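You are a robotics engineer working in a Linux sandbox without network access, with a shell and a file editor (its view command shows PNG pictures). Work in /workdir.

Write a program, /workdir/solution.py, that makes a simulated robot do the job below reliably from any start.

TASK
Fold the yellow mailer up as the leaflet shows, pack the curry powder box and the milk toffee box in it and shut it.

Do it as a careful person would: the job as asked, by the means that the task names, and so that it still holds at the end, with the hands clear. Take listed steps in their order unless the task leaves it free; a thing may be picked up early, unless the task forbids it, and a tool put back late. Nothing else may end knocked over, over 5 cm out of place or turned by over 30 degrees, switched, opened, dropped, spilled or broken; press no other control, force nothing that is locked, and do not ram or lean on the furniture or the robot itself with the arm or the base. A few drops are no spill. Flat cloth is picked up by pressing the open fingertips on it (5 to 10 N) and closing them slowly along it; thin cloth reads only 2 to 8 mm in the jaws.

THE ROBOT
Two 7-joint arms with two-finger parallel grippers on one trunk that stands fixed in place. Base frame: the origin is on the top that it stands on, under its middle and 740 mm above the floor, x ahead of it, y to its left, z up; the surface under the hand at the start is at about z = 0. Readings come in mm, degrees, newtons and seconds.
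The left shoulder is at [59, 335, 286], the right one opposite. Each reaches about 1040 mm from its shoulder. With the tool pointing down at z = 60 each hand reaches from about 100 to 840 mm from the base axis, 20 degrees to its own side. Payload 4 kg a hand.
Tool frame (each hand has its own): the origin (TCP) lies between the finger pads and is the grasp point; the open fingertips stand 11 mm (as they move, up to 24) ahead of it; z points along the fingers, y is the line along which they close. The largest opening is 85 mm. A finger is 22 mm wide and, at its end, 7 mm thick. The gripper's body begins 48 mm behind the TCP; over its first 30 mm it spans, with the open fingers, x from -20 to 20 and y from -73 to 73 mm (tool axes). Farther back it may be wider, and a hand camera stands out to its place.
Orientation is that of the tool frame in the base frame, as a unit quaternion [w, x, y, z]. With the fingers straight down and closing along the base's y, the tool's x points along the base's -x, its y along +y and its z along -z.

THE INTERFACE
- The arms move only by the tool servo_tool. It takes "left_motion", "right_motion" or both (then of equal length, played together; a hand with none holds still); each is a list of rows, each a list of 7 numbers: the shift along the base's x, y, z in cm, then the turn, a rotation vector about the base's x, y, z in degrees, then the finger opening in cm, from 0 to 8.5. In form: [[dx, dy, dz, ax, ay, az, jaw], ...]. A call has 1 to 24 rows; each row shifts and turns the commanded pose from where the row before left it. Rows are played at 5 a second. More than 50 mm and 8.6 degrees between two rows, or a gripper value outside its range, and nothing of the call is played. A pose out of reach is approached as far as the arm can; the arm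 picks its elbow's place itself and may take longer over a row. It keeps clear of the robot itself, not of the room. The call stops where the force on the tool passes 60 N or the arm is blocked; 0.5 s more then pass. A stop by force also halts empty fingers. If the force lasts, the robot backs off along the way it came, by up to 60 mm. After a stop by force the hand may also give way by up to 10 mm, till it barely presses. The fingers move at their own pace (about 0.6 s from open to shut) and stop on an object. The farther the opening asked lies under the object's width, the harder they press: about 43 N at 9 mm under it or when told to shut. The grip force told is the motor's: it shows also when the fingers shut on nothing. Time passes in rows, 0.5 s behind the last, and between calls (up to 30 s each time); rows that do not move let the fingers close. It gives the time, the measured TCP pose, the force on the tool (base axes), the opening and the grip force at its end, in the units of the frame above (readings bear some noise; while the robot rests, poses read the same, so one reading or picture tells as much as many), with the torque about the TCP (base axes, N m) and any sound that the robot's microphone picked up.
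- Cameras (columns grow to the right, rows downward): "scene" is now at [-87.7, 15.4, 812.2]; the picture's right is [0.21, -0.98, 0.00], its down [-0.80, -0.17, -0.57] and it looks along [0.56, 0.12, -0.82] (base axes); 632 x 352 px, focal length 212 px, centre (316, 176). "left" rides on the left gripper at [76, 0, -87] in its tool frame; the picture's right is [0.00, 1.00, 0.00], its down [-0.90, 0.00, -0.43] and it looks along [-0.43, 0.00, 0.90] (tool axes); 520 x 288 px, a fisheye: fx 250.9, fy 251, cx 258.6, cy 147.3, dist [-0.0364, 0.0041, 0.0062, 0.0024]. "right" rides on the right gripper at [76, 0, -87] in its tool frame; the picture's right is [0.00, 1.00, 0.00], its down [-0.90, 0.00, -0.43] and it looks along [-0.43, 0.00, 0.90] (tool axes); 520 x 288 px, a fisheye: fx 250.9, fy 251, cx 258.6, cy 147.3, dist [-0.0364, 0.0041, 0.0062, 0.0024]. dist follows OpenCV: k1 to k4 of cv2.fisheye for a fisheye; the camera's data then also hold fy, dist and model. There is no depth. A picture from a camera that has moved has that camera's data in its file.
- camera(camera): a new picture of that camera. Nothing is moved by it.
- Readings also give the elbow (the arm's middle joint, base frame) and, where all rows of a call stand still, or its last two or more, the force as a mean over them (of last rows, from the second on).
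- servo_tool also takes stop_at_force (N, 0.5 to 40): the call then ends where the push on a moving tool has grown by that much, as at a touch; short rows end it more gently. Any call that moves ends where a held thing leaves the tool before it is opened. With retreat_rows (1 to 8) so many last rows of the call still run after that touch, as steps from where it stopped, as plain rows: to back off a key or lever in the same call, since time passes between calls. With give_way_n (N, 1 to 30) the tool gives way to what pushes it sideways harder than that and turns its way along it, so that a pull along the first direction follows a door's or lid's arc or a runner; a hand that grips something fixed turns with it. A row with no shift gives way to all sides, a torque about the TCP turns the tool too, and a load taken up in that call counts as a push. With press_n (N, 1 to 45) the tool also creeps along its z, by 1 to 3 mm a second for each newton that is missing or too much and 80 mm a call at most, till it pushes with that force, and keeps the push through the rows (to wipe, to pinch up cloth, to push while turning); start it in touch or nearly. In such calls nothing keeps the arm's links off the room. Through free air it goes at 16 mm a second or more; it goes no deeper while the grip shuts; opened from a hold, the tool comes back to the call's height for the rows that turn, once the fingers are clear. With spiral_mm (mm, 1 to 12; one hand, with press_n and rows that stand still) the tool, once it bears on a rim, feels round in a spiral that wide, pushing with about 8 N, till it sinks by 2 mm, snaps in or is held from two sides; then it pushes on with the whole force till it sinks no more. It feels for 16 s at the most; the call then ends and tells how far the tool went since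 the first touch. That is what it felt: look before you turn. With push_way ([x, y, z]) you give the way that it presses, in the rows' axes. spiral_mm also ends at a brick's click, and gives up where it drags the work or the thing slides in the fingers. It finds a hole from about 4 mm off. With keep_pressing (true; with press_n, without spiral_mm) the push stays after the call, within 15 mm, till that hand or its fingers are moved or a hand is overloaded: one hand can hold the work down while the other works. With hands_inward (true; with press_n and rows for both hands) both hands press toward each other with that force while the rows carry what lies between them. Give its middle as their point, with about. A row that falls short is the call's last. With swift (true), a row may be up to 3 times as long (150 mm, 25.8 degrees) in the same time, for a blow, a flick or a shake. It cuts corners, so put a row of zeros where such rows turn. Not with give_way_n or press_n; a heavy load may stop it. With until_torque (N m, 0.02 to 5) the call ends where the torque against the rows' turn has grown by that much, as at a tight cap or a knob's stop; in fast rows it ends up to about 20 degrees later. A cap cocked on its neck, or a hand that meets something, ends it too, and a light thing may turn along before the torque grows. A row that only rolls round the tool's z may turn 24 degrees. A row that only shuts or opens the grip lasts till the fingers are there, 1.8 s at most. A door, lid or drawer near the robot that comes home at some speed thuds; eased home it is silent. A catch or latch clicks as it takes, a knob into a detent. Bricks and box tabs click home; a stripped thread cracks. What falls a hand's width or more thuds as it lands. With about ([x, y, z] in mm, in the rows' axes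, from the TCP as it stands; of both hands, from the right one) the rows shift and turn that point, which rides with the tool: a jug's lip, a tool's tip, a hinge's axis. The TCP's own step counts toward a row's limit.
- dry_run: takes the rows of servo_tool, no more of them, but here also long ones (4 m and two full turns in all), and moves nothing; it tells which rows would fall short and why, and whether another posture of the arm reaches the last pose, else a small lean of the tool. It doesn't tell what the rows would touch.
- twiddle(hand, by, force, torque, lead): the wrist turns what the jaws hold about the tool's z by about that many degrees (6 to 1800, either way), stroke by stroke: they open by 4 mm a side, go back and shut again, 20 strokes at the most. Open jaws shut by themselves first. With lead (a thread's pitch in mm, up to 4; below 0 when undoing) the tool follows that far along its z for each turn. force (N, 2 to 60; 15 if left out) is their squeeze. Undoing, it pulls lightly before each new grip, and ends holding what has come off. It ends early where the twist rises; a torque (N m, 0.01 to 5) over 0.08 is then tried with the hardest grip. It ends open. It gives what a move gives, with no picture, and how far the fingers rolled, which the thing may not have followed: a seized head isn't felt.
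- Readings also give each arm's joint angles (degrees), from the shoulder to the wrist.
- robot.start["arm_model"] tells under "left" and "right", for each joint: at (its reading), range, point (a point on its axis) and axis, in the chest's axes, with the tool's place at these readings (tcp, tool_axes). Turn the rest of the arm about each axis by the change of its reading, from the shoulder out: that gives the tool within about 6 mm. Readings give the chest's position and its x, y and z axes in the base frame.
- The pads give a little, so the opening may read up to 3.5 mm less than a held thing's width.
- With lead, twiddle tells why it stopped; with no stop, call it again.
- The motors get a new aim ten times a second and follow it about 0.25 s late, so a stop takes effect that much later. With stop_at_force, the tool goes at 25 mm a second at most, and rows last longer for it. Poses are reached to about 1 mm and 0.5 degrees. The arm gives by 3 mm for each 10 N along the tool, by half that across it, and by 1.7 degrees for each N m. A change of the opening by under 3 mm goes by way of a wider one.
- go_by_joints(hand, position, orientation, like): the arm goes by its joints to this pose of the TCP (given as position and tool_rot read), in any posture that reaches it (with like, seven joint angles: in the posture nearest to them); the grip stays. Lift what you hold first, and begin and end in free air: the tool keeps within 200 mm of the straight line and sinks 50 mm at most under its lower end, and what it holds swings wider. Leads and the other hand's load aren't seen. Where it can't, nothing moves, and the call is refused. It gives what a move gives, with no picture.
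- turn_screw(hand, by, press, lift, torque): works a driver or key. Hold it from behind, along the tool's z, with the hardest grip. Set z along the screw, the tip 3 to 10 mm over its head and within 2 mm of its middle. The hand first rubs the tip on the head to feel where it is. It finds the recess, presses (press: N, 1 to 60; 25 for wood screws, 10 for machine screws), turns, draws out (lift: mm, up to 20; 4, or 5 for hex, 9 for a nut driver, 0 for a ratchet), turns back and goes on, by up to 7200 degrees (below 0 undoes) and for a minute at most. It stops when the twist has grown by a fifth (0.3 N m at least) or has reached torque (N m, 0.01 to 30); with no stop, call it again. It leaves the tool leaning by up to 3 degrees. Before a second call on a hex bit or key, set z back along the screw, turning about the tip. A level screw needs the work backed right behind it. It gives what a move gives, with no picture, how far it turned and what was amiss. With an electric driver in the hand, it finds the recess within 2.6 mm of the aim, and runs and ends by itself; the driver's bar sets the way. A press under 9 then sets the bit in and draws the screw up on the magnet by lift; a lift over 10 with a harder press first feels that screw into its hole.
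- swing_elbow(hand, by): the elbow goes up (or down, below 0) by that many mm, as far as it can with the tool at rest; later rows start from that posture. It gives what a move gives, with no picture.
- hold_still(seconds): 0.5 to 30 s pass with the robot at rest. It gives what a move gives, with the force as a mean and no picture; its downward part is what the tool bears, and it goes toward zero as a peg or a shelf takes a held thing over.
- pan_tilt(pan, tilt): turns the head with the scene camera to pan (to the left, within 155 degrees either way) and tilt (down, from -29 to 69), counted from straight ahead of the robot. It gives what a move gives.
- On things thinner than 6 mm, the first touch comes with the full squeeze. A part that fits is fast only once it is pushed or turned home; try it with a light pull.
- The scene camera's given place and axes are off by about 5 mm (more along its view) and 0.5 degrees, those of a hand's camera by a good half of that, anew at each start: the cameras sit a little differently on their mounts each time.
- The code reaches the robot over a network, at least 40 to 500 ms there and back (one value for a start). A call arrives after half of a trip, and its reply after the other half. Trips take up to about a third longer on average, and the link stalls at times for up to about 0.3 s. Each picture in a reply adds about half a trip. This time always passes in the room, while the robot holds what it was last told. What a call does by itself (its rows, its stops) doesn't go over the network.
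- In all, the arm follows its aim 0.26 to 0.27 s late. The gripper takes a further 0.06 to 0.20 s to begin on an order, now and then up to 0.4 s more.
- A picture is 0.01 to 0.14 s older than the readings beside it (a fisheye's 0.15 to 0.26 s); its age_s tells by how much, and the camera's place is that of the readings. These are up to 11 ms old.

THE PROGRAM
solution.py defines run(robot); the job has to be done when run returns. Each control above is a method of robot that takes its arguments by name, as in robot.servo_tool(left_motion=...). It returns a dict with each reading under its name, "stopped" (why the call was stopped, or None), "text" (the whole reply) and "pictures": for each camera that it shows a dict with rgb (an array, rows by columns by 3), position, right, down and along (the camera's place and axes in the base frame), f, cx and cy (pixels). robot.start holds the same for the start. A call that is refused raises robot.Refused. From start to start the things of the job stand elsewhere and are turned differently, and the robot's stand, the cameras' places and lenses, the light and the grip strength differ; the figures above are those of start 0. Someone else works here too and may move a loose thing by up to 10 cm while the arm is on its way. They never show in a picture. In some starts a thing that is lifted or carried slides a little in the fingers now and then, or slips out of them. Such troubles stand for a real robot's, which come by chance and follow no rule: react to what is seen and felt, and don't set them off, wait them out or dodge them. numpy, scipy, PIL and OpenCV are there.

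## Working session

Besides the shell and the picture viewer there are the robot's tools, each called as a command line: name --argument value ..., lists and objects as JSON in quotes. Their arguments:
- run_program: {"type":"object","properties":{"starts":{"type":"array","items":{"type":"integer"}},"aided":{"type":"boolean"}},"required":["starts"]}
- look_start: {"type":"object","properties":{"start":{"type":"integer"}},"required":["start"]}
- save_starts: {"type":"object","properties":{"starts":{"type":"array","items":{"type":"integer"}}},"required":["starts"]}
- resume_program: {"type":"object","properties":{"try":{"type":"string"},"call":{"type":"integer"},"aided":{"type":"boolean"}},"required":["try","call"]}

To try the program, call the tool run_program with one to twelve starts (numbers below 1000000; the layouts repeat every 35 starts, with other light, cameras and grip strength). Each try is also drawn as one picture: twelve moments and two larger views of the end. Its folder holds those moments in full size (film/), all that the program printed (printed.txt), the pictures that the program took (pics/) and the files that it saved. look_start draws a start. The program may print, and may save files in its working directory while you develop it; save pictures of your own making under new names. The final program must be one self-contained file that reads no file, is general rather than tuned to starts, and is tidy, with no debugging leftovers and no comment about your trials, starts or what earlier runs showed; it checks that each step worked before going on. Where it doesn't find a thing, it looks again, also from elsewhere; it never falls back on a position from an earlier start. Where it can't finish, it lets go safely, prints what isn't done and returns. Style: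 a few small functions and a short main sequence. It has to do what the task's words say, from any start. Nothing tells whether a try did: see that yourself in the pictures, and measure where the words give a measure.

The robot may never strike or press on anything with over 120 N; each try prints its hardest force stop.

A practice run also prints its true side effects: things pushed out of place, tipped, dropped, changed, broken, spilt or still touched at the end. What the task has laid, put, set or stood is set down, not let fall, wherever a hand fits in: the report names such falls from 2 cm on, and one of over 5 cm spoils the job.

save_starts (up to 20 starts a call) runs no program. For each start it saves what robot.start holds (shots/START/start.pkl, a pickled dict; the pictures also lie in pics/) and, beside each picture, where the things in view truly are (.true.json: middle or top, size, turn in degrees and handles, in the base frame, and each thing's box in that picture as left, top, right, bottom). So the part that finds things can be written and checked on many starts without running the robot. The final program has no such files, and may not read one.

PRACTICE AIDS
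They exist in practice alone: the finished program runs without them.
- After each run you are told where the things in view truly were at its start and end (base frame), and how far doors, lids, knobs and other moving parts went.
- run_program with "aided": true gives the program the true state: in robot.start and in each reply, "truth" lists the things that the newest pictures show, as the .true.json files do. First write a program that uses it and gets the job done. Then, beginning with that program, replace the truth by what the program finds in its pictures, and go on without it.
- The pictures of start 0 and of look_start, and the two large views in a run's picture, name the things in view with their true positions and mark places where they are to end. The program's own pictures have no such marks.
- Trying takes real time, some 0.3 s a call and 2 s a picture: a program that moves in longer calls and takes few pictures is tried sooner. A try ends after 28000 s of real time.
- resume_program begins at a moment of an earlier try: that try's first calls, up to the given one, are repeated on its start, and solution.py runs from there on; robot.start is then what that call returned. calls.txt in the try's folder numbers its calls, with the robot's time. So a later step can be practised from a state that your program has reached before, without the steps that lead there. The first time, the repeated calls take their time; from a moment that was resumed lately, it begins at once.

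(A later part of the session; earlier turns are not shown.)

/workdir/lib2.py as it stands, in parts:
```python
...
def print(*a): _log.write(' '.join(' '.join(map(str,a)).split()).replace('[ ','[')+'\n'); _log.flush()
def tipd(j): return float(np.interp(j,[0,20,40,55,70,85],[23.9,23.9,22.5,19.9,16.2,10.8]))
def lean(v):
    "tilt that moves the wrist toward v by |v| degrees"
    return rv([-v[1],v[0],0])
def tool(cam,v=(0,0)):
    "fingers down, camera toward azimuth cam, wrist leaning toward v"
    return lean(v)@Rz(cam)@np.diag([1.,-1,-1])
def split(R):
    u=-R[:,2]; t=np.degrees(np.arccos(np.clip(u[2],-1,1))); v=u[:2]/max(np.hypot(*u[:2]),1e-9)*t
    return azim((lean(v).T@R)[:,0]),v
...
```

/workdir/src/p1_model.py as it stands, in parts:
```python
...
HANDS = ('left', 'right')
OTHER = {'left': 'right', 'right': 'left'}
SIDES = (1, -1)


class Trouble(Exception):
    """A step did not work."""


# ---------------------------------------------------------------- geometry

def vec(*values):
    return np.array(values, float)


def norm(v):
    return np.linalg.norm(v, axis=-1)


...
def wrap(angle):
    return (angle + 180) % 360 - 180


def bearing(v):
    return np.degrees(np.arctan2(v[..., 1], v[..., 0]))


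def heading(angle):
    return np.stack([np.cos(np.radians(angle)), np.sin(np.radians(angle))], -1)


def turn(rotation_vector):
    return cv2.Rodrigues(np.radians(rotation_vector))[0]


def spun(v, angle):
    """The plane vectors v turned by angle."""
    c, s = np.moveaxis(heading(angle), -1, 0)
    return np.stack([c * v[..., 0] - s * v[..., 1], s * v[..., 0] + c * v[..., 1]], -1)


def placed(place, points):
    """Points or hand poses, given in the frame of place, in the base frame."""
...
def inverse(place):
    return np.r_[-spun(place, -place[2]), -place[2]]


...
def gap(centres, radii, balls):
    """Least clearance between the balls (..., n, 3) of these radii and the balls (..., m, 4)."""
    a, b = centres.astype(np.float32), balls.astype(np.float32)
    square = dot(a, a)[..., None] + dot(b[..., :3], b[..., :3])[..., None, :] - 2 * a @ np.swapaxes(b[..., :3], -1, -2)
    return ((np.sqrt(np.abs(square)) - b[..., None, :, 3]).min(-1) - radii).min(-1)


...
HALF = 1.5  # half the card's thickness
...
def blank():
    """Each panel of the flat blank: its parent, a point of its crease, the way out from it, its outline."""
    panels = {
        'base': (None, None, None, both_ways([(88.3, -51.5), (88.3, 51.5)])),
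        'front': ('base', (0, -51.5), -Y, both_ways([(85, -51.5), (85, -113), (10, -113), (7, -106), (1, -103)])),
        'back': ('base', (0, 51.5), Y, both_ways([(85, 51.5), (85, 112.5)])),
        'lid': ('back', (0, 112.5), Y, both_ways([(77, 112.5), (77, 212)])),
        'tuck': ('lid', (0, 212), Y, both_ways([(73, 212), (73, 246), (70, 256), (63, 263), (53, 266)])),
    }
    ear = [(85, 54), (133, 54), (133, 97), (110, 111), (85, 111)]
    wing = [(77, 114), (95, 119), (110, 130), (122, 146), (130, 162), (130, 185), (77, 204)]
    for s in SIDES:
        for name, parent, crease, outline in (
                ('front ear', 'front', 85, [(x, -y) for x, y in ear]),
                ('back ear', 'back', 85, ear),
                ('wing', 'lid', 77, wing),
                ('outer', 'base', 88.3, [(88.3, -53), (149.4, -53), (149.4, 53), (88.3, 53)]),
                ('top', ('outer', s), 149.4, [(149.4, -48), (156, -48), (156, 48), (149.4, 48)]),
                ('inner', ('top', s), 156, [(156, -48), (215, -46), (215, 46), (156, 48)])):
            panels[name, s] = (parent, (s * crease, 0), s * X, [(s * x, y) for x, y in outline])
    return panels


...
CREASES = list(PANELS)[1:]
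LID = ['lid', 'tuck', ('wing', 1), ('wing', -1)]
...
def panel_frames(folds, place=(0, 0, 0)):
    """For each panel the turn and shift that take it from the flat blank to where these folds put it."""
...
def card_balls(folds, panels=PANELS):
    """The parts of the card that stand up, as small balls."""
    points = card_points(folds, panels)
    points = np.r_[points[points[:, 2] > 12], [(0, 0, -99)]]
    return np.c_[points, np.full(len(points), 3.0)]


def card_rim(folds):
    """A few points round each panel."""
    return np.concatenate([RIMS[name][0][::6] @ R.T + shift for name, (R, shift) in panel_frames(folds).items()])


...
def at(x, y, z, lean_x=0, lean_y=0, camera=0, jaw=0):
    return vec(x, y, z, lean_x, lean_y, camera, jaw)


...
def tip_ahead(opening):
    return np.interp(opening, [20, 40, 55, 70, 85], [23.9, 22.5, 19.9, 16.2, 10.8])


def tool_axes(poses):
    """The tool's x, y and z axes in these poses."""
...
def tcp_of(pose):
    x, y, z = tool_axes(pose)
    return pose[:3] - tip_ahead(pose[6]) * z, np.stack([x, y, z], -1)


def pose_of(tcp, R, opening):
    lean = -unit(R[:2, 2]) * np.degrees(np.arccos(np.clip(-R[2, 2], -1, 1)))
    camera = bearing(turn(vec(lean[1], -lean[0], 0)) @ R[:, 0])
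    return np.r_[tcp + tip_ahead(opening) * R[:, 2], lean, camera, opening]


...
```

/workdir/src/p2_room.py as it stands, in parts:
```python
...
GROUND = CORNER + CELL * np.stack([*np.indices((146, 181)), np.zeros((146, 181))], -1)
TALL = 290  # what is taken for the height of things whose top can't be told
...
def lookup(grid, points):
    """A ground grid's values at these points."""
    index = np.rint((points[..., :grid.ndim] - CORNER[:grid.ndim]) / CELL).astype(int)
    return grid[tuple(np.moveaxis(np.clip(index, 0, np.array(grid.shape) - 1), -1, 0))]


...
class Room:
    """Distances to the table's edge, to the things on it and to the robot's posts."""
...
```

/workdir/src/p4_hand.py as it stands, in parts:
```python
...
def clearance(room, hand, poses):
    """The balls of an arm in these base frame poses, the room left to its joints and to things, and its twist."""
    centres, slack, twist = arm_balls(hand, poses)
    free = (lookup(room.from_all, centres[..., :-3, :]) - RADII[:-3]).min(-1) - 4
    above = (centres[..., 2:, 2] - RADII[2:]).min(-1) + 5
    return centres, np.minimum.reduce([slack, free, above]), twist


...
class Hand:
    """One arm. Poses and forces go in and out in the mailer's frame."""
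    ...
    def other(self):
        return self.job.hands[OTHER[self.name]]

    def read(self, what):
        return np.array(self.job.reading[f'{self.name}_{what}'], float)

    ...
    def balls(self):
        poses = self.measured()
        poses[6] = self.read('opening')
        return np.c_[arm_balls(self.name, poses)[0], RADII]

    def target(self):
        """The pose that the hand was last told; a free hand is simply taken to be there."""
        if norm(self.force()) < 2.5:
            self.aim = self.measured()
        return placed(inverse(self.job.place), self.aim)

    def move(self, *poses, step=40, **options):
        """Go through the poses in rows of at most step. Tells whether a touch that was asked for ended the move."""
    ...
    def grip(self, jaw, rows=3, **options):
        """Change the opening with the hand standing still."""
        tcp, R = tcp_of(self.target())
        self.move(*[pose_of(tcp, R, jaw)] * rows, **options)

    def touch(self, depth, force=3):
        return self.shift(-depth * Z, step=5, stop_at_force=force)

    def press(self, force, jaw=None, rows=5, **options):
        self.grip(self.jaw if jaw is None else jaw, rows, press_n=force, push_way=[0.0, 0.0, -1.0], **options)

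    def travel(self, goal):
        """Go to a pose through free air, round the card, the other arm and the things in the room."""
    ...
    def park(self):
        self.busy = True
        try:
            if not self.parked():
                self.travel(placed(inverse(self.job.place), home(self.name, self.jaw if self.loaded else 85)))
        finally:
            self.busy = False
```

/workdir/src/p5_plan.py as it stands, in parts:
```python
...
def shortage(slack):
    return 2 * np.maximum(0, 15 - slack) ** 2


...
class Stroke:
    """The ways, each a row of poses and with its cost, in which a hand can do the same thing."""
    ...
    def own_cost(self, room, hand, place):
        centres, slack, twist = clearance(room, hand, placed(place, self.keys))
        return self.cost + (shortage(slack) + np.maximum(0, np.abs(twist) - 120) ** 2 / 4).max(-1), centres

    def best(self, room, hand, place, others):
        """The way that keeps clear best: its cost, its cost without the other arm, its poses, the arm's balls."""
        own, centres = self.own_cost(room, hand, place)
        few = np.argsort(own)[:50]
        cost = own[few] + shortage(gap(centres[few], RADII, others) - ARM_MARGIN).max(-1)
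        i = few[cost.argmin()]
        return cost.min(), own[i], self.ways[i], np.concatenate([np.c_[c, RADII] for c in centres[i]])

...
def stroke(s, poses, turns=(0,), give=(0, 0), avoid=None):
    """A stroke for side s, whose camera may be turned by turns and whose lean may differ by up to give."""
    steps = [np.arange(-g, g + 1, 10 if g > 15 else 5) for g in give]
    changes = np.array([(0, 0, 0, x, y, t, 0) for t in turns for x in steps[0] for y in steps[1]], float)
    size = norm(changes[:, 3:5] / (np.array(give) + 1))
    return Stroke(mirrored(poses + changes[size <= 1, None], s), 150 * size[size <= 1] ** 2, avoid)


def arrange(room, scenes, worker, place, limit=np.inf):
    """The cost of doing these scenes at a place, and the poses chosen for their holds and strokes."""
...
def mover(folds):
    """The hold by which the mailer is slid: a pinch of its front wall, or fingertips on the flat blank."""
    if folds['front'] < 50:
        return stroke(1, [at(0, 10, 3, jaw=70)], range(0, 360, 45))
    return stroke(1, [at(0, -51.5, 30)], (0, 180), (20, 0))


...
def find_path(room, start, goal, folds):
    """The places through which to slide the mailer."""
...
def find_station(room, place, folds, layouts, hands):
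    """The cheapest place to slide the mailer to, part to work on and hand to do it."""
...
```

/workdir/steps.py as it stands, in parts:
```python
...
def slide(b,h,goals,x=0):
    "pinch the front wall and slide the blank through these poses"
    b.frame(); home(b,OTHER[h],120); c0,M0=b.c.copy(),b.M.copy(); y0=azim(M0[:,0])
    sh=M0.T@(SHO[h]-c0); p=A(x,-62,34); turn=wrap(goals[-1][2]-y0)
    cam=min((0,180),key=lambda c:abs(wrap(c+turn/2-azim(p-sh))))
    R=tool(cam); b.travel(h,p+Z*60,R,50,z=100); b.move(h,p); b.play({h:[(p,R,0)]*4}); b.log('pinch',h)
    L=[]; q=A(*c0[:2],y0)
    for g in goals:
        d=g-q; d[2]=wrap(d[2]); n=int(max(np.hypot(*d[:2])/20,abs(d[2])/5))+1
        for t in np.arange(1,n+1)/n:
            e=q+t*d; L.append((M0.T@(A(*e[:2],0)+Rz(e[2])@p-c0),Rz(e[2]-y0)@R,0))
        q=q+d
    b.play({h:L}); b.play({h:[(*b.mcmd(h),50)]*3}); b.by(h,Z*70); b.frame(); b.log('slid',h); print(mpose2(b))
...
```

```bash
cd /workdir; cat > src/p6_steps.py <<'EOF'


# ---------------------------------------------------------------- the folds
# Each step has a layout (its scenes, and the points that the card sweeps through) and a function that does it.

UP = at(0, 0, 1)
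ANY_WAY = range(0, 360, 45)


def swept(folds, *changes):
    return np.unique(np.concatenate([card_rim({**folds, **change}) for change in ({}, *changes)]).round(), axis=0)


def with_jaw(pose, jaw):
    """The pose with another opening and the TCP where it is."""
    tcp, R = tcp_of(pose)
    return np.r_[tcp + tip_ahead(jaw) * R[:, 2], pose[3:6], jaw]


def behind_wall(angle, toward):
    """y and z of a fingertip that pushes the front (toward -1) or back wall to this angle."""
    y, z = spun(vec(48, -8), angle)
    return toward * (51.5 + y), HALF + z


def base_hold(s, folds, x, y=0, *changes):
    standing = np.concatenate([card_balls({**folds, **change}) for change in ({}, *changes)])
    return stroke(s, [at(x, y, 3)], ANY_WAY, (30, 30), standing)


def hold_down(hand, hold):
    """Pin the card to the table, then see where it has come to lie."""
    hand.travel(hold[0] + 14 * UP)
    if not hand.touch(30):
        raise Trouble('the card was not felt under the fingers')
    for force in (15, 30):
        hand.press(force, keep_pressing=True)
    hand.busy = True
    hand.job.look(hand.other)


def pinch_front(hand, pose):
    """Take the front wall between the fingers; pose is where they are with the wall upright."""
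    astride = with_jaw(pose, 50) + at(0, -40 * np.cos(np.radians(hand.job.folds['front'])), 0)
    hand.travel(astride + 45 * UP)
    hand.move(astride, *[pose] * 3)
    hand.check_grip('the front wall')
    hand.busy = True


def pry(hand, start, outward, force, radius, height):
    """Raise a flat flap on an arc: shut fingers push against its cut edge and lift it by friction."""
    hand.travel(start + 7 * UP)
    if hand.touch(11) or hand.force()[2] > 2:
        hand.shift(np.clip((hand.force()[2] - 4) / 4, -1.2, 2) * Z)
    else:
        hand.move(start)
    floor = hand.pose()[2]
    for _ in range(9):
        missing = force - hand.force() @ (outward - 0.4 * Z)
        if missing < force / 5:
            break
        hand.shift(-outward * np.clip(missing / 2.4, 0.7, 3.5))
    else:
        raise Trouble('the edge of the card was not felt')
    for i in range(24):
        risen = hand.pose()[2] - floor
        angle = np.arcsin(min(1, (risen + 3) / radius)) * (i > 0)
        out, up = np.cos(angle) * outward + np.sin(angle) * Z, np.cos(angle) * Z - np.sin(angle) * outward
        if risen > height or i > 1 and hand.force() @ out < 1:
            break
        hand.shift(6 * up - out * np.clip((force - hand.force() @ out) / 3, -2, 3) * (i > 0))
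    hand.shift(30 * outward + 7 * Z)
    if risen < 0.6 * height:
        raise Trouble('the edge of the card slipped off the fingers')


def front_layout(s, folds):
    edge = stroke(s, [at(25, -131, 1, camera=90), at(25, -90, 45, camera=90)], (0, 180))
    push = [at(25, -130, 6, 0, -20), at(25, -112, 8, 0, -20)]
    push += [at(25, *behind_wall(a, -1), 0, -20 if a < 60 else -10) for a in (35, 55, 80, 105, 125, 138, 148, 156)]
    hold = stroke(s, [at(-10, 22, 3, 0, 10)], ANY_WAY, (30, 30))
    return [Scene(hold, [edge, stroke(s, push, (0, 180), (30, 10))])], swept(folds, {'front': 90})


def fold_front(job, s, hand, hold, edge, push):
    hold_down(hand.other, hold)
    if job.folds['front'] < 20:
        pry(hand, edge[0], -Y, 16, 61.5, 40)
        job.folds['front'] = 29
    hand.travel(push[0])
    hand.move(*push[1:], step=10)
    hand.shift(vec(0, -30, 45))
    job.folds['front'] = 75


def lid_layout(s, folds):
    edge = stroke(s, [at(0, 284, 1, camera=90), at(0, 250, 90, camera=90)], (0, 180))
    scoop = [at(0, y, z, 0, 25, jaw=50) for y, z in ((257, 16), (239, 16), (223, 38), (199, 75), (162, 113))]
    pull = stroke(s, scoop + [at(0, 172, 105, 0, 25), at(0, 55, 172, 0, 5)], (0, 180), (10, 0))
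    states = [{'back': 15, 'lid': 36}, {'back': 45, 'lid': 20}, {'back': 82, 'lid': 12}]
    return [Scene(base_hold(s, folds, 55, 8, states[2]), [edge, pull])], swept(folds, *states)


def lift_lid(job, s, hand, hold, edge, pull):
    """Get the lid's far edge between the fingers and pull it up, keeping it taut so that the back wall follows."""
    hold_down(hand.other, hold)
    if job.folds['back'] + job.folds['lid'] < 6:
        pry(hand, edge[0], Y, 12, 140, 85)
        job.folds['lid'] = 8
    hand.travel(pull[0])
    hand.move(*pull[1:5], *[pull[5]] * 4, step=12)
    hand.check_grip('the lid')
    pose, hinge = pull[5].copy(), vec(51.5, HALF)
    radius, angle = norm(pose[1:3] - hinge), bearing(pose[1:3] - hinge)
    while angle < 88 and radius < 210:
        tension = -hand.force()[1:] @ heading(angle)
        radius += np.clip((10 - tension) / 3, -2, 4 if tension < 3 else 2)
        angle += 3 if tension < 6 else 6
        pose[1:3], pose[4] = hinge + radius * heading(angle), min(25, 98 - angle)
        hand.move(pose, step=8)
    hand.grip(30)
    hand.shift(vec(0, 20, 45))
    job.folds.update(back=34, lid=16)


def back_layout(s, folds):
    states = [{'back': angle} for angle in (60, 85, 115, 140)]
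    push = [at(35, y, z, 0, 25) for y, z in ((250, 14), (140, 14), (115, 20))]
    push += [at(35, *behind_wall(a, 1), 0, 25 if a < 100 else 15) for a in (55, 70, 90, 110, 125, 135, 143, 149)]
    hold = base_hold(s, folds, 122, -10, *states)
    return [Scene(hold, [stroke(s, push, (0, 90, 180), (30, 10))])], swept(folds, *states)


def fold_back(job, s, hand, hold, push):
    hold_down(hand.other, hold)
    hand.travel(push[0])
    hand.move(push[1], step=25)
    hand.move(*push[2:], step=10)
    hand.move(push[6], push[3], push[3] + at(0, 60, 20))
    job.folds.update(back=70, lid=16)


def ear_layout(ear, folds):
    name, s = ear
    if name == 'front ear':
        path = [at(122, -108, 25, 0, -25), at(122, -62, 25, 0, -25), at(117, -40, 25, 0, -25), at(105, -25, 25, 0, -20),
                at(91, -21, 25, 0, -12), at(75, -24, 26), at(60, -36, 27)]
        push = stroke(s, np.array(path) + at(0, 0, 0, camera=270), give=(10, 0), avoid=card_balls(folds, LID))
    else:
        path = [at(130, 115, 25, 25, 0, 55), at(126, 90, 25, 25, -5, 55), at(122, 68, 25, 22, -15, 45),
                at(112, 42, 25, 15, -20, 20), at(92, 28, 25, 5, -20), at(70, 32, 25, 0, -20), at(57, 48, 25, 0, -20)]
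        push = stroke(s, np.array(path) + at(0, 0, 0, camera=270), give=(10, 5), avoid=card_balls(folds, LID))
    return [Scene(base_hold(s, folds, -35), [push])], swept(folds, {'back': 55}, {'back': 90})


def fold_ear(job, ear, hand, hold, push):
    hold_down(hand.other, hold)
    hand.travel(push[0])
    hand.move(*push[1:], step=10)
    hand.shift(vec(0, 20 if ear[0] == 'front ear' else -15, 0))
    hand.shift(vec(10 * ear[1], 0, 55))
    job.folds[ear] = 80


def on_flap(outer, inner):
    """The pose of a pinch on the inner wall of side +1, with the walls' directions at these angles to the table."""
    x, z = (88.3, HALF) + 61.1 * heading(outer) + 6.6 * heading(0.38 * outer + 0.62 * inner) \
        + (28 - 0.6 * min(15, outer)) * heading(inner)
    return at(x, -5, z, 90 - inner, 0, 270)


def side_layout(s, folds):
    edge = stroke(s, [at(233, -25, 1), at(207, -25, 48)], (0, 180))
    scoop = [at(x, -5, z, 25, 0, 270, 50) for x, z in ((212, 16), (186, 16), (167, 34))]
    lift = [on_flap(a, np.interp(a, (3, 45, 87), (65, 80, 100))) for a in (3, 15, 30, 45, 60, 72, 80, 87)]
    states = [{('outer', s): angle, ('inner', s): 25} for angle in (10, 45, 90)]
    return [Scene(base_hold(s, folds, -35), [edge, stroke(s, scoop + lift)])], swept(folds, *states)


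def raise_side(job, s, hand, hold, edge, lift):
    hold_down(hand.other, hold)
    if job.folds['inner', s] < 9:
        pry(hand, edge[0], s * X, 8, 63, 46)
        job.folds['inner', s] = 13
    hand.travel(lift[0])
    hand.move(*lift[1:3], step=10)
    hand.grip(0, 4)
    hand.check_grip('the side flap')
    hand.move(*lift[3:], lift[-3], step=10)
    hand.grip(30)
    hand.shift(40 * Z)
    job.folds.update({('outer', s): 42, ('inner', s): 18})


def straddling(x, z, jaw, lean):
    """The pose astride side +1 that has the tip of the inner finger at x and z."""
    dx, dz = (jaw / 2 + 3.5) * heading(-lean)
    return at(x + dx, -3, z + dz, lean, -6, 270, jaw)


def locked(folds, s):
    return folds['outer', s] > 80 and folds['top', s] + folds['inner', s] > 165


def roll_layout(s, folds):
    over = [straddling(x, z, 55, 25) for x, z in ((190, 75), (145, 80), (108, 98), (72, 107), (58, 98), (51, 83))]
    over += [straddling(*p) for p in ((50, 72, 50, 25), (52, 62, 42, 20), (53, 52, 38, 14), (56, 44, 35, 7), (62, 35, 29, 0))]
    lock = [at(80, 10, 33, 0, -20, 270, 32), *(at(x, 26, 28, 0, -37, 270, jaw) for x, jaw in ((80, 32), (83, 22), (85, 14)))]
    strokes = [stroke(s, over), stroke(s, lock)]
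    points = swept(folds, {('outer', s): 90})
    if locked(folds, -s):
        return [Scene(base_hold(s, folds, -35), strokes)], points
    draw = stroke(s, [at(-90, 2, 85, jaw=85)], (0, 180), (15, 0), card_balls(folds, LID))
    brace = [at(-x, 2, z, 0, -2, 270, jaw) for x, z, jaw in ((91, 85, 36), (91, 17, 36), (87, 17, 15), (84, 17, 2), (84, -2, 2))]
    return [Scene(stroke(s, brace), strokes), Scene(draw, [])], points


def brace_ears(job, hand, draw, brace):
    """Make front and back wall stand upright by their far ears: draw these together, pinch their ends, pull down."""
    job.look(hand)
    hand.travel(draw[0])
    hand.touch(35, 4)
    start = hand.target()
    hand.move(*[with_jaw(start + (3 * t ** 0.5 - 1.5) * UP, 85 - 55 * t) for t in np.repeat((0.2, 0.4, 0.6, 0.8, 1), 2)])
    hand.shift(30 * Z)
    job.folds.update(front=max(76, job.folds['front']), back=max(72, job.folds['back']))
    job.look(hand)
    hand.travel(brace[0])
    hand.move(*brace[1:3], *[brace[3]] * 4)
    hand.check_grip('the ears')
    hand.move(brace[4], step=4)
    hand.grip(0, 2)
    hand.busy = True
    job.folds.update(front=90, back=83)
    job.look(hand.other)
    if min(job.folds['front'], job.folds['back']) < 78:
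        raise Trouble('the walls did not come upright')


def roll_side(job, s, hand, hold, over, lock, draw=None):
    """Roll the inner wall over the ears, then squeeze the double wall and press on it till the tab drops in."""
    if draw is None:
        hold_down(hand.other, hold)
    else:
        brace_ears(job, hand.other, draw, hold)
    hand.travel(over[0])
    hand.move(over[1], step=15)
    job.folds.update({('outer', s): 51, ('top', s): 30, ('inner', s): 75})
    if hand.move(*over[2:], step=8, stop_at_force=25):
        raise Trouble('the inner wall jammed')
    hand.move(*lock)
    hand.grip(4)
    hand.grip(12)
    hand.touch(20, 8)
    for jaw in (12, 3, 11, 3, 14):
        hand.press(25, jaw, 6)
        if 'click' in job.reading['text']:
            break
    hand.shift(5 * Z)
    hand.grip(24)
    hand.shift(vec(0, -40, 70))
    job.folds.update({('outer', s): 90, ('top', s): 82, ('inner', s): 97, ('front ear', s): 90, ('back ear', s): 90})


def on_panel(folds, name, x, y, z=0):
    """Where a point of the flat blank is with these folds."""
    R, shift = panel_frames(folds)[name]
    return R @ vec(x, y, z) + shift


def front_hold(s, folds):
    return stroke(s, [at(-45, -51.5, 40, -15)], (0, 180), (20, 0), card_balls(folds, LID))


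def wing_layout(s, folds):
    path = [at(*on_panel({**folds, ('wing', 1): angle}, ('wing', 1), 110, 140, -12), *20 * heading(90 - angle),
               min(30, 90 - angle)) for angle in (-20, 10, 35, 60, 85, 110, 135, 160)]
    push = stroke(s, path, (-30, 0, 30), (10, 5), card_balls(folds, LID[:2]))
    return [Scene(front_hold(s, folds), [push])], swept(folds)


def bend_wing(job, s, hand, hold, push):
    pinch_front(hand.other, hold[0])
    job.look(hand)
    hand.travel(push[0])
    hand.move(*push[1:], *push[-2:2:-1], step=10)
    hand.shift(vec(15 * s, 0, 80))
    job.folds['wing', s] = 88


def tuck_layout(s, folds):
    def pinch(lid, tuck, grip):
        state = {**folds, 'lid': lid, 'tuck': tuck}
        R = panel_frames(state)['tuck'][0] @ turn(90 * X) @ grip
        return pose_of(on_panel(state, 'tuck', 0, 237) - tip_ahead(0) * R[:, 2], R, 0)

    rest, swung = folds['lid'], 60 - folds['back']
    states = [*np.linspace((rest, folds['tuck']), (swung, 95), 7), (swung + 15, 75), (rest - 5, 55)]
    grips = [(aside, camera) for aside in (-30, -15, 0, 15, 30) for camera in (0, 180)]
    ways = np.array([[pinch(*state, turn(aside * Y) @ turn(camera * Z)) for state in states] for aside, camera in grips])
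    ways[..., 5] = np.unwrap(ways[..., 5], period=360)
    bend = Stroke(ways, [aside ** 2 / 10 for aside, _ in grips])
    return [Scene(front_hold(s, folds), [bend])], swept(folds, {'lid': swung})


def bend_tuck(job, s, hand, hold, bend):
    pinch_front(hand.other, hold[0])
    job.look(hand)
    hand.travel(with_jaw(backed(bend[0], 45), 40))
    hand.move(with_jaw(bend[0], 40), *[bend[0]] * 4)
    hand.check_grip('the tuck flap')
    hand.move(*bend[1:], step=10)
    hand.grip(30)
    hand.move(backed(hand.target(), 50))
    job.folds.update(tuck=53, lid=job.folds['lid'] - 10)


def backed(pose, by):
    """The pose drawn back along the fingers."""
    return pose - np.r_[by * tool_axes(pose)[2], 0, 0, 0, 0]


def over_ridge(folds, rise, tuck, on_lid, on_tuck, loose=0):
    """The pose with one fingertip on the lid and one on the tuck flap, so far from their crease."""
    state = {**folds, 'lid': 180 - rise - folds['back'], 'tuck': tuck}
    back, front = on_panel(state, 'lid', 0, 212 - on_lid, -HALF - loose), on_panel(state, 'tuck', 0, 212 + on_tuck, -HALF)
    return at(*(back + front) / 2, 0, -bearing((back - front)[1:]), 0, norm(back - front))


def shut_layout(s, folds):
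    rise = 180 - folds['back'] - folds['lid']
    path = [over_ridge(folds, rise, 72, 14, 42, 12)]
    path += [over_ridge(folds, *key) for key in ((78, 76, 14, 42), (65, 86, 24, 40), (50, 98, 36, 39), (38, 108, 46, 38),
                                                 (31, 110, 52, 38), (25, 110, 55, 36), (15, 102, 58, 22), (7, 95, 58, 8))]
    close = stroke(s, [backed(path[0], 45)] + path, (0, 180), (10, 0))
    return [Scene(None, [close, stroke(s, [at(0, -25, 80)], ANY_WAY, (20, 20))])], swept(folds)


def shut_lid(job, s, hand, close, press):
    """Bring the lid down with one finger while the other keeps the tuck flap folded, till that is inside."""
    hand.travel(close[0])
    job.folds.update(lid=180 - job.folds['back'], tuck=88)
    if hand.move(*close[1:], step=8, stop_at_force=15):
        raise Trouble('the lid jammed')
    hand.touch(10, 10)
    hand.shift(20 * Z)
    hand.travel(press[0])
    hand.touch(25, 12)
    hand.shift(30 * Z)
EOF
cat > src/p7_job.py <<'EOF'


# ---------------------------------------------------------------- the goods

def pick_stroke(good, place, upright=False):
    """The ways to take a good lying at place, in the base frame; askew or leaning ones cost more."""
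    options = [(turned, askew, lean, aside) for turned in (0, 180)
               for askew in ((0,) if upright else range(-24, 25, 8))
               for lean in ((0,) if upright else range(-50, 51, 10)) for aside in ((0,) if upright else (-6, 0, 6))]
    poses = [at(0, 0, 2 + abs(lean) / 6 + abs(aside) / 2, *spun(vec(lean, aside), askew), turned + askew, good.width)
             for turned, askew, lean, aside in options]
    ways = [[with_jaw(pose, 85), pose + 40 * UP] for pose in poses]
    return Stroke(placed(place, ways), [askew ** 2 / 3 + lean ** 2 / 15 + aside ** 2 * 3 for _, askew, lean, aside in options])


def best_pick(job, good, place, upright=False):
    """The cost, the hand and the pose, in the base frame, of the best way to take a good lying at place."""
    ways = pick_stroke(good, place, upright)
    options = [(ways.best(job.room, hand, ORIGIN, PARKED[OTHER[hand]]), hand) for hand in HANDS]
    (cost, _, way, _), hand = min(options, key=lambda option: option[0][0])
    return cost, job.hands[hand], with_jaw(way[0], good.width)


def pick_up(job, good, upright=False):
    """Take a good from the table. Gives the hand and its pose, in the base frame, at the grasp."""
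    for _ in range(4):
        cost, hand, pose = best_pick(job, good, job.goods[good], upright)
        if cost > TOO_TIGHT:
            raise Trouble(f'the {good.name} is out of reach')
        hand.other.park()
        hand.travel(placed(inverse(job.place), with_jaw(pose, 85) + 70 * UP))
        if job.find_good(good, hand) > 15:
            continue
        _, hand, pose = best_pick(job, good, job.goods[good], upright)
        local = placed(inverse(job.place), pose)
        hand.travel(with_jaw(local, 85) + 30 * UP)
        hand.move(with_jaw(local, 85), step=10, stop_at_force=10)
        hand.grip(good.width - 12, 5)
        hand.shift(30 * Z)
        hand.loaded = abs(hand.read('opening') - good.width) < 6
        if hand.loaded:
            return hand, pose
        hand.shift(-28 * Z, step=10, stop_at_force=5)
        hand.grip(85)
        hand.shift(40 * Z)
    raise Trouble(f'the {good.name} could not be picked up')


def set_down(hand, good, pose, depth):
    """Lower a held good from depth above pose till it stands, and let go."""
    hand.travel(np.r_[pose[:6], hand.jaw] + depth * UP)
    if hand.read('opening') < good.width - 6:
        hand.loaded = False
        raise Trouble(f'the {good.name} slipped out of the fingers')
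    hand.touch(depth + 6, 4)
    if hand.pose()[2] > pose[2] + 8:
        raise Trouble(f'the {good.name} did not go down')
    hand.grip(good.width + 12, 4)
    hand.loaded = False
    hand.shift((depth + 10) * Z)


def put_aside(job, good, zone):
    """Move a good to a spot clear of the zone's points, where a hand can take it straight from above."""
    hand, pose = pick_up(job, good)
    room, spots = job.room, GROUND[::3, ::3].reshape(-1, 3)
    spots = spots[(lookup(room.inside, spots) > 70) & (lookup(room.from_things, spots) > 70)]
    taken = [np.r_[place[:2], 0] for other, place in job.goods.items() if other != good]
    apart = gap(spots[:, None], 0, np.c_[np.r_[zone, taken] * (1, 1, 0), np.zeros(len(zone) + len(taken))])
    cost = norm(spots[:, :2] - pose[:2]) / 4 + np.maximum(0, 200 - apart) + shortage(apart - 90)
    there = np.c_[spots[:, :2], np.tile(pose[2:], (len(spots), 1))]
    upright = [there * (1, 1, 1, 0, 0, 1, 1) + at(0, 0, 0, camera=turned) for turned in (0, 180)]
    cost += shortage(clearance(room, hand.name, there)[1] - 10)
    cost += shortage(np.max([clearance(room, hand.name, poses)[1] for poses in upright], 0) - 10)
    job.goods[good] = there[cost.argmin(), [0, 1, 5]]
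    set_down(hand, good, placed(inverse(job.place), there[cost.argmin()]), 25)


def pack_layout(good, folds):
    strokes = [stroke(1, [at(good.set_at, 3, z, camera=270, jaw=good.width) for z in (85, 5)])]
    if good.pushed_to:
        strokes += [stroke(1, [at(x - good.width / 2 - 7, 3, 10, camera=270) for x in (good.set_at - 8, good.pushed_to)])]
    return [Scene(None, strokes)], swept(folds)


def pack_good(job, good, hand, place, nudge=None):
    """Set a good down across the box, as near its side as the hand fits in, and push it on to make room."""
    pick_up(job, good, upright=True)
    set_down(hand, good, place[1], 75)
    del job.goods[good]
    if nudge is not None:
        hand.travel(nudge[0] + 40 * UP)
        hand.move(nudge[0], nudge[1], step=10, stop_at_force=8)
        hand.shift(vec(-5, 0, 70))


# ---------------------------------------------------------------- the job

class Job:
    """The robot, and what is known of the room, the mailer and the goods."""

    def __init__(self, robot):
        self.robot, self.reading = robot, robot.start
        self.place, self.folds, self.goods = ORIGIN, dict.fromkeys(CREASES, 0.0), {}
        everywhere = np.ones(GROUND.shape[:2], bool)
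        self.room = Room(everywhere, TALL * everywhere)
        self.hands = {name: Hand(self, name) for name in HANDS}

    def view(self, hand, target=(0, 10, 20), distance=190):
        """Bring a hand's camera over the mailer."""
        ways = stroke(1, [at(0, 0, 0, 0, -15, jaw=85)], ANY_WAY, (40, 30))
        ways = Stroke(ways.ways + np.pad(target - distance * tool_axes(ways.ways)[2], ((0, 0), (0, 0), (0, 4))),
                      ways.cost, card_balls(self.folds))
        if not hand.other.busy:
            hand.other.park()
        hand.travel(ways.best(self.room, hand.name, self.place, hand.other.balls())[2][0])

    def slide(self, path):
        """Move the mailer along the first part of path, as far as one hold allows."""
        flat, holds = self.folds['front'] < 50, mover(self.folds)
        path = path[:5] if flat else path
        cost = np.array([[holds.own_cost(self.room, hand, place)[0] for place in path] for hand in HANDS])
        cost = np.maximum.accumulate(cost, 1)[:, 1:] - 100 * np.arange(len(path) - 1)[:, None]
        index, last, way = np.unravel_index(cost.argmin(), cost.shape)
        hand, hold, path = self.hands[HANDS[index]], holds.ways[way, 0], path[:last + 2]
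        hand.other.park()
        if flat:
            lead = (path[-1] - path[0]) * FLAT_SLIP / 2
            start, end = placed(inverse(self.place), placed([path[0] - lead, path[-1] + lead], hold))
            hand.travel(start + 14 * UP)
            hand.touch(30)
            hand.press(12, rows=2)
            end[2] = hand.pose()[2]
            hand.move(end, step=10, press_n=12, push_way=DOWN)
        else:
            pinch_front(hand, hold)
            hand.move(*placed(inverse(self.place), placed(path[1:], hold)), step=20)
            hand.grip(50)
        self.place, hand.busy = path[-1], False
        hand.shift(50 * Z)
        self.look(hand)

    def clear_goods(self, zone):
        for good, place in list(self.goods.items()):
            if norm(zone[:, :2] - place[:2]).min() < 80:
                put_aside(self, good, zone)

    def settle(self, layout, parts, hands):
        """Bring the mailer to where one of the parts can be worked on. Gives that part, the hand and its poses."""
        layouts = {part: layout(part, self.folds) for part in parts}
        _, goal, part, worker = find_station(self.room, self.place, self.folds, layouts, hands)
        scenes, points = layouts[part]
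        ways = arrange(self.room, scenes, worker, goal)[1]
        needed = placed(goal, np.r_[points[points[:, 2] < 30], np.concatenate(ways)[:, :3]])
        for _ in range(15):
            if norm(goal[:2] - self.place[:2]) < 12 and abs(wrap(goal[2] - self.place[2])) < 5:
                self.clear_goods(needed)
                return part, self.hands[worker], arrange(self.room, layout(part, self.folds)[0], worker, self.place)[1]
            path, rim = find_path(self.room, self.place, goal, self.folds), card_rim(self.folds)
            self.clear_goods(np.concatenate([needed, *(placed(place, rim[rim[:, 2] < 30]) for place in path)]))
            self.slide(path)
        raise Trouble('the mailer would not move to where there is room')

    def let_go(self):
        """Take the hands off the card."""
        for hand in self.hands.values():
            if hand.read('opening') > 1.5 and hand.jaw < hand.read('opening') and not hand.loaded:
                hand.grip(min(85, hand.read('opening') + 24))
            if hand.busy or hand.pose()[2] < 70:
                hand.shift(6 * Z)
                hand.shift(max(20, 85 - hand.pose()[2]) * Z)
            hand.busy = False

    def do(self, name, layout, act, parts, done, hands=HANDS):
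        """Do a step on each of the parts, and again where it is not seen to have worked."""
        for _ in range(len(parts) + 3):
            left = [part for part in parts if not done(self.folds, part)]
            if not left:
                return
            part, hand, ways = self.settle(layout, left, hands)
            try:
                act(self, part, hand, *ways)
            except Trouble as trouble:
                print(f'{name}: {trouble}')
            self.let_go()
            self.look(hand)
        if not all(done(self.folds, part) for part in parts):
            raise Trouble(f'{name} did not work')


def build_box(job):
    job.do('folding the front wall', front_layout, fold_front, SIDES, lambda f, s: f['front'] > 60)
    job.do('lifting the lid', lid_layout, lift_lid, SIDES, lambda f, s: f['back'] > 22)
    job.do('folding the back wall', back_layout, fold_back, SIDES, lambda f, s: f['back'] > 60)
    ears = [(name, s) for name in ('front ear', 'back ear') for s in SIDES]
    job.do('folding the ears', ear_layout, fold_ear, ears, lambda f, ear: f[ear] > 65)
    for count in (1, 2):
        sides = [s for s in SIDES if not locked(job.folds, s)]
        job.do('raising a side', side_layout, raise_side, sides, lambda f, _: any(f['outer', s] > 28 for s in sides))
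        job.do('locking a side', roll_layout, roll_side, [max(sides, key=lambda s: job.folds['outer', s])], locked)


def pack(job):
    for good in GOODS:
        if best_pick(job, good, job.goods[good], upright=True)[0] > 200:
            put_aside(job, good, placed(job.place, card_rim(job.folds)))
        hand = best_pick(job, good, job.goods[good], upright=True)[1]
        job.do(f'packing the {good.name}', pack_layout, pack_good, [good], lambda f, g: g not in job.goods, [hand.name])


def shut(job):
    job.do('bending the wings', wing_layout, bend_wing, SIDES, lambda f, s: f['wing', s] > 80)
    job.do('bending the tuck flap', tuck_layout, bend_tuck, SIDES, lambda f, s: f['tuck'] > 42)
    job.do('shutting the lid', shut_layout, shut_lid, [1], lambda f, s: f['back'] + f['lid'] > 172)
EOF
python - <<'EOF'
s=open('/workdir/src/p1_model.py').read()
s=s.replace('''SIDES = (1, -1)
''','''SIDES = (1, -1)
ORIGIN = np.zeros(3)
DOWN = [0.0, 0.0, -1.0]
FLAT_SLIP = 0.7  # how far fingers slip on the flat blank for each mm that they drag it

# Where across the box each good is set down, and where it is then pushed to.
Good = namedtuple('Good', 'name length width height set_at pushed_to')
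GOODS = (Good('curry powder box', 92, 54, 18, 18, 44), Good('milk toffee box', 84, 48, 17, -21, None))
''')
open('/workdir/src/p1_model.py','w').write(s)
s=open('/workdir/src/p4_hand.py').read()
s=s.replace("push_way=[0.0, 0.0, -1.0]","push_way=DOWN").replace('''    def touch(self''','''    def check_grip(self, what):
        if self.read('opening') < 2:
            raise Trouble(f'the fingers missed {what}')

    def touch(self''')
open('/workdir/src/p4_hand.py','w').write(s)
EOF
cat > v/pl.py <<'EOF'
import sys,pickle,time,numpy as np
np.set_printoptions(precision=0,suppress=True,linewidth=200)
exec(''.join(open(f'src/{n}.py').read() for n in 'p1_model p2_room p4_hand p5_plan p6_steps p7_job'.split()))
P={0:(608,417,174),25:(536,473,155),24:(183,21,95),19:(83,163,-78)}
def sim(s):
    room=Room(*pickle.load(open(f'v/room{s}.pkl','rb'))); place=vec(*P[s]); f=dict.fromkeys(CREASES,0.)
    def step(layout,parts,hands=HANDS):
        nonlocal place
        t=time.time(); L={p:layout(p,f) for p in parts}; t1=time.time()
        try: st=find_station(room,place,f,L,hands)
        except Trouble as e: print(layout.__name__,'FAIL',round(time.time()-t,1)); return parts[0]
        t2=time.time(); c,ways=arrange(room,L[st.part][0],st.worker,st.place); path=find_path(room,place,st.place,f)
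        print(f'{layout.__name__[:-7]:6s} {str(st.part)[:18]:18s} {st.worker:5s} {st.place} cost {st.cost:.0f} own {c:.0f} steps {len(path)} t {t1-t:.1f} {t2-t1:.1f} {time.time()-t2:.1f} hold {ways[0][0][3:6]}',flush=True); place=st.place
        return st.part
    step(front_layout,SIDES); f['front']=75
    step(lid_layout,SIDES); f.update(back=34,lid=16)
    step(back_layout,SIDES); f.update(back=70)
    E=[(n,k) for n in('front ear','back ear') for k in SIDES]
    while E: e=step(ear_layout,E); E.remove(e); f[e]=80
    S=list(SIDES)
    while S:
        k=step(side_layout,S); S.remove(k); f.update({('outer',k):42,('inner',k):18}); step(roll_layout,[k]); f.update({('outer',k):90,('top',k):82,('inner',k):97,'front':90,'back':83,('front ear',k):90,('back ear',k):90})
    step(pack_layout,[GOODS[0]],['left']); step(pack_layout,[GOODS[1]],['right'])
    S=list(SIDES)
    while S: k=step(wing_layout,S); S.remove(k); f['wing',k]=88
    step(tuck_layout,SIDES); f.update(tuck=53,lid=6); step(shut_layout,[1])
for s in sys.argv[1:]: print('start',s); sim(int(s))
EOF
export OMP_NUM_THREADS=1; (timeout 550 python v/pl.py 0 > v/pl0.txt 2>&1 &  timeout 550 python v/pl.py 24 > v/pl24.txt 2>&1; wait); cat v/pl0.txt v/pl24.txt
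```

```text
start 0
front  1                  left  [508. 397. 129.] cost 290 own 78 steps 6 t 0.0 15.7 6.3 hold [-20.  20. 180.]
lid    -1                 left  [468. 377.  54.] cost 247 own 31 steps 6 t 0.1 8.6 3.8 hold [-10. -10. -90.]
back   -1                 left  [468. 377.  54.] cost 284 own 284 steps 2 t 0.2 11.6 2.7 hold [-20.  10. -45.]
ear    ('front ear', 1)   left  [468. 377.  54.] cost 107 own 107 steps 2 t 0.2 6.0 3.2 hold [-20. -10. 135.]
ear    ('back ear', 1)    left  [468. 377.  54.] cost 180 own 180 steps 2 t 0.1 5.7 3.2 hold [-20. -20. 270.]
ear    ('front ear', -1)  right [348. 397.  69.] cost 254 own 54 steps 7 t 0.1 8.4 3.2 hold [10.  0.  0.]
ear    ('back ear', -1)   right [268. 397.  84.] cost 428 own 243 steps 5 t 0.0 6.9 3.3 hold [ 10. -10. -45.]
side   1                  left  [268. 397.  84.] cost 16 own 16 steps 2 t 0.1 4.8 3.6 hold [-10.   0. 270.]
roll   1                  left  [268. 397.  99.] cost 165 own 3 steps 2 t 0.0 3.7 2.9 hold [  0.  -2. 270.]
side   -1                 left  [308. 277. 204.] cost 432 own 174 steps 9 t 0.0 8.8 3.4 hold [ 10.   0. -45.]
roll   -1                 left  [308. 277. 204.] cost 366 own 366 steps 2 t 0.0 7.4 3.0 hold [10.  0.  0.]
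pack   Good(name='curry p left  [348. 317. 204.] cost 170 own 0 steps 3 t 0.0 4.0 3.6 hold [  0.   0. 270.]
pack   Good(name='milk to right [348. 277. 204.] cost 164 own 0 steps 3 t 0.0 3.6 3.2 hold [  0.   0. 270.]
wing   1                  left  [448. 277.  -6.] cost 314 own 32 steps 11 t 0.0 10.3 3.2 hold [-15.   0. 180.]
wing   -1                 left  [408. 357. 309.] cost 463 own 261 steps 5 t 0.0 9.6 3.4 hold [5. 0. 0.]
tuck   -1                 right [268. 237.  24.] cost 415 own 151 steps 8 t 0.2 13.8 3.0 hold [5. 0. 0.]
shut   1                  left  [268. 237.  24.] cost 31 own 31 steps 2 t 0.0 3.9 3.5 hold [ 5. 29.  0.]
start 24
front  -1                 left  [183.  21.  95.] cost 86 own 86 steps 2 t 0.0 4.6 3.0 hold [20. 10. 45.]
lid    -1                 right [203.  61. 200.] cost 271 own 31 steps 8 t 0.1 6.1 2.9 hold [ -10.  -10. -135.]
back   -1                 right [223.  61. 200.] cost 305 own 148 steps 2 t 0.2 8.4 2.3 hold [-30.   0. 180.]
ear    ('back ear', -1)   right [223.  61. 200.] cost 208 own 208 steps 2 t 0.2 4.5 2.0 hold [ 10. -10. -45.]
ear    ('front ear', -1)  left  [223. 101. 170.] cost 235 own 52 steps 3 t 0.1 4.6 2.4 hold [10.  0.  0.]
ear    ('front ear', 1)   left  [223.  21. 125.] cost 261 own 62 steps 5 t 0.1 5.5 2.5 hold [-20.   0. 180.]
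ear    ('back ear', 1)    left  [263. 261.  80.] cost 369 own 111 steps 13 t 0.0 5.7 1.9 hold [-10. -10. 225.]
side   -1                 right [263. 261.  80.] cost 52 own 52 steps 2 t 0.1 3.0 2.2 hold [ 10. -10. -45.]
roll   -1                 right [263.  81.  95.] cost 222 own 3 steps 10 t 0.0 2.8 2.5 hold [  0.  -2. -90.]
side   1                  left  [263.  81.  80.] cost 302 own 140 steps 2 t 0.0 6.5 2.6 hold [-10. -10. 225.]
roll   1                  left  [203. 141.  20.] cost 403 own 194 steps 5 t 0.0 7.7 2.9 hold [-10. -10. 180.]
pack   Good(name='curry p left  [223. 121.  20.] cost 161 own 1 steps 2 t 0.0 3.7 2.9 hold [  0.   0. 270.]
pack   Good(name='milk to right [223. 121.  20.] cost 127 own 127 steps 2 t 0.0 3.3 2.8 hold [  0.   0. 270.]
wing   1                  left  [223. 121. 350.] cost 214 own 40 steps 3 t 0.0 4.2 2.4 hold [-15.   0. 180.]
wing   -1                 right [223.  41. 185.] cost 359 own 70 steps 12 t 0.0 9.8 2.7 hold [5. 0. 0.]
tuck   -1                 left  [223.  41. 185.] cost 128 own 128 steps 2 t 0.3 3.7 2.7 hold [5. 0. 0.]
shut   1                  left  [223.  41. 185.] cost 0 own 0 steps 2 t 0.0 3.1 3.0 hold [ 0. 29.  0.]
```

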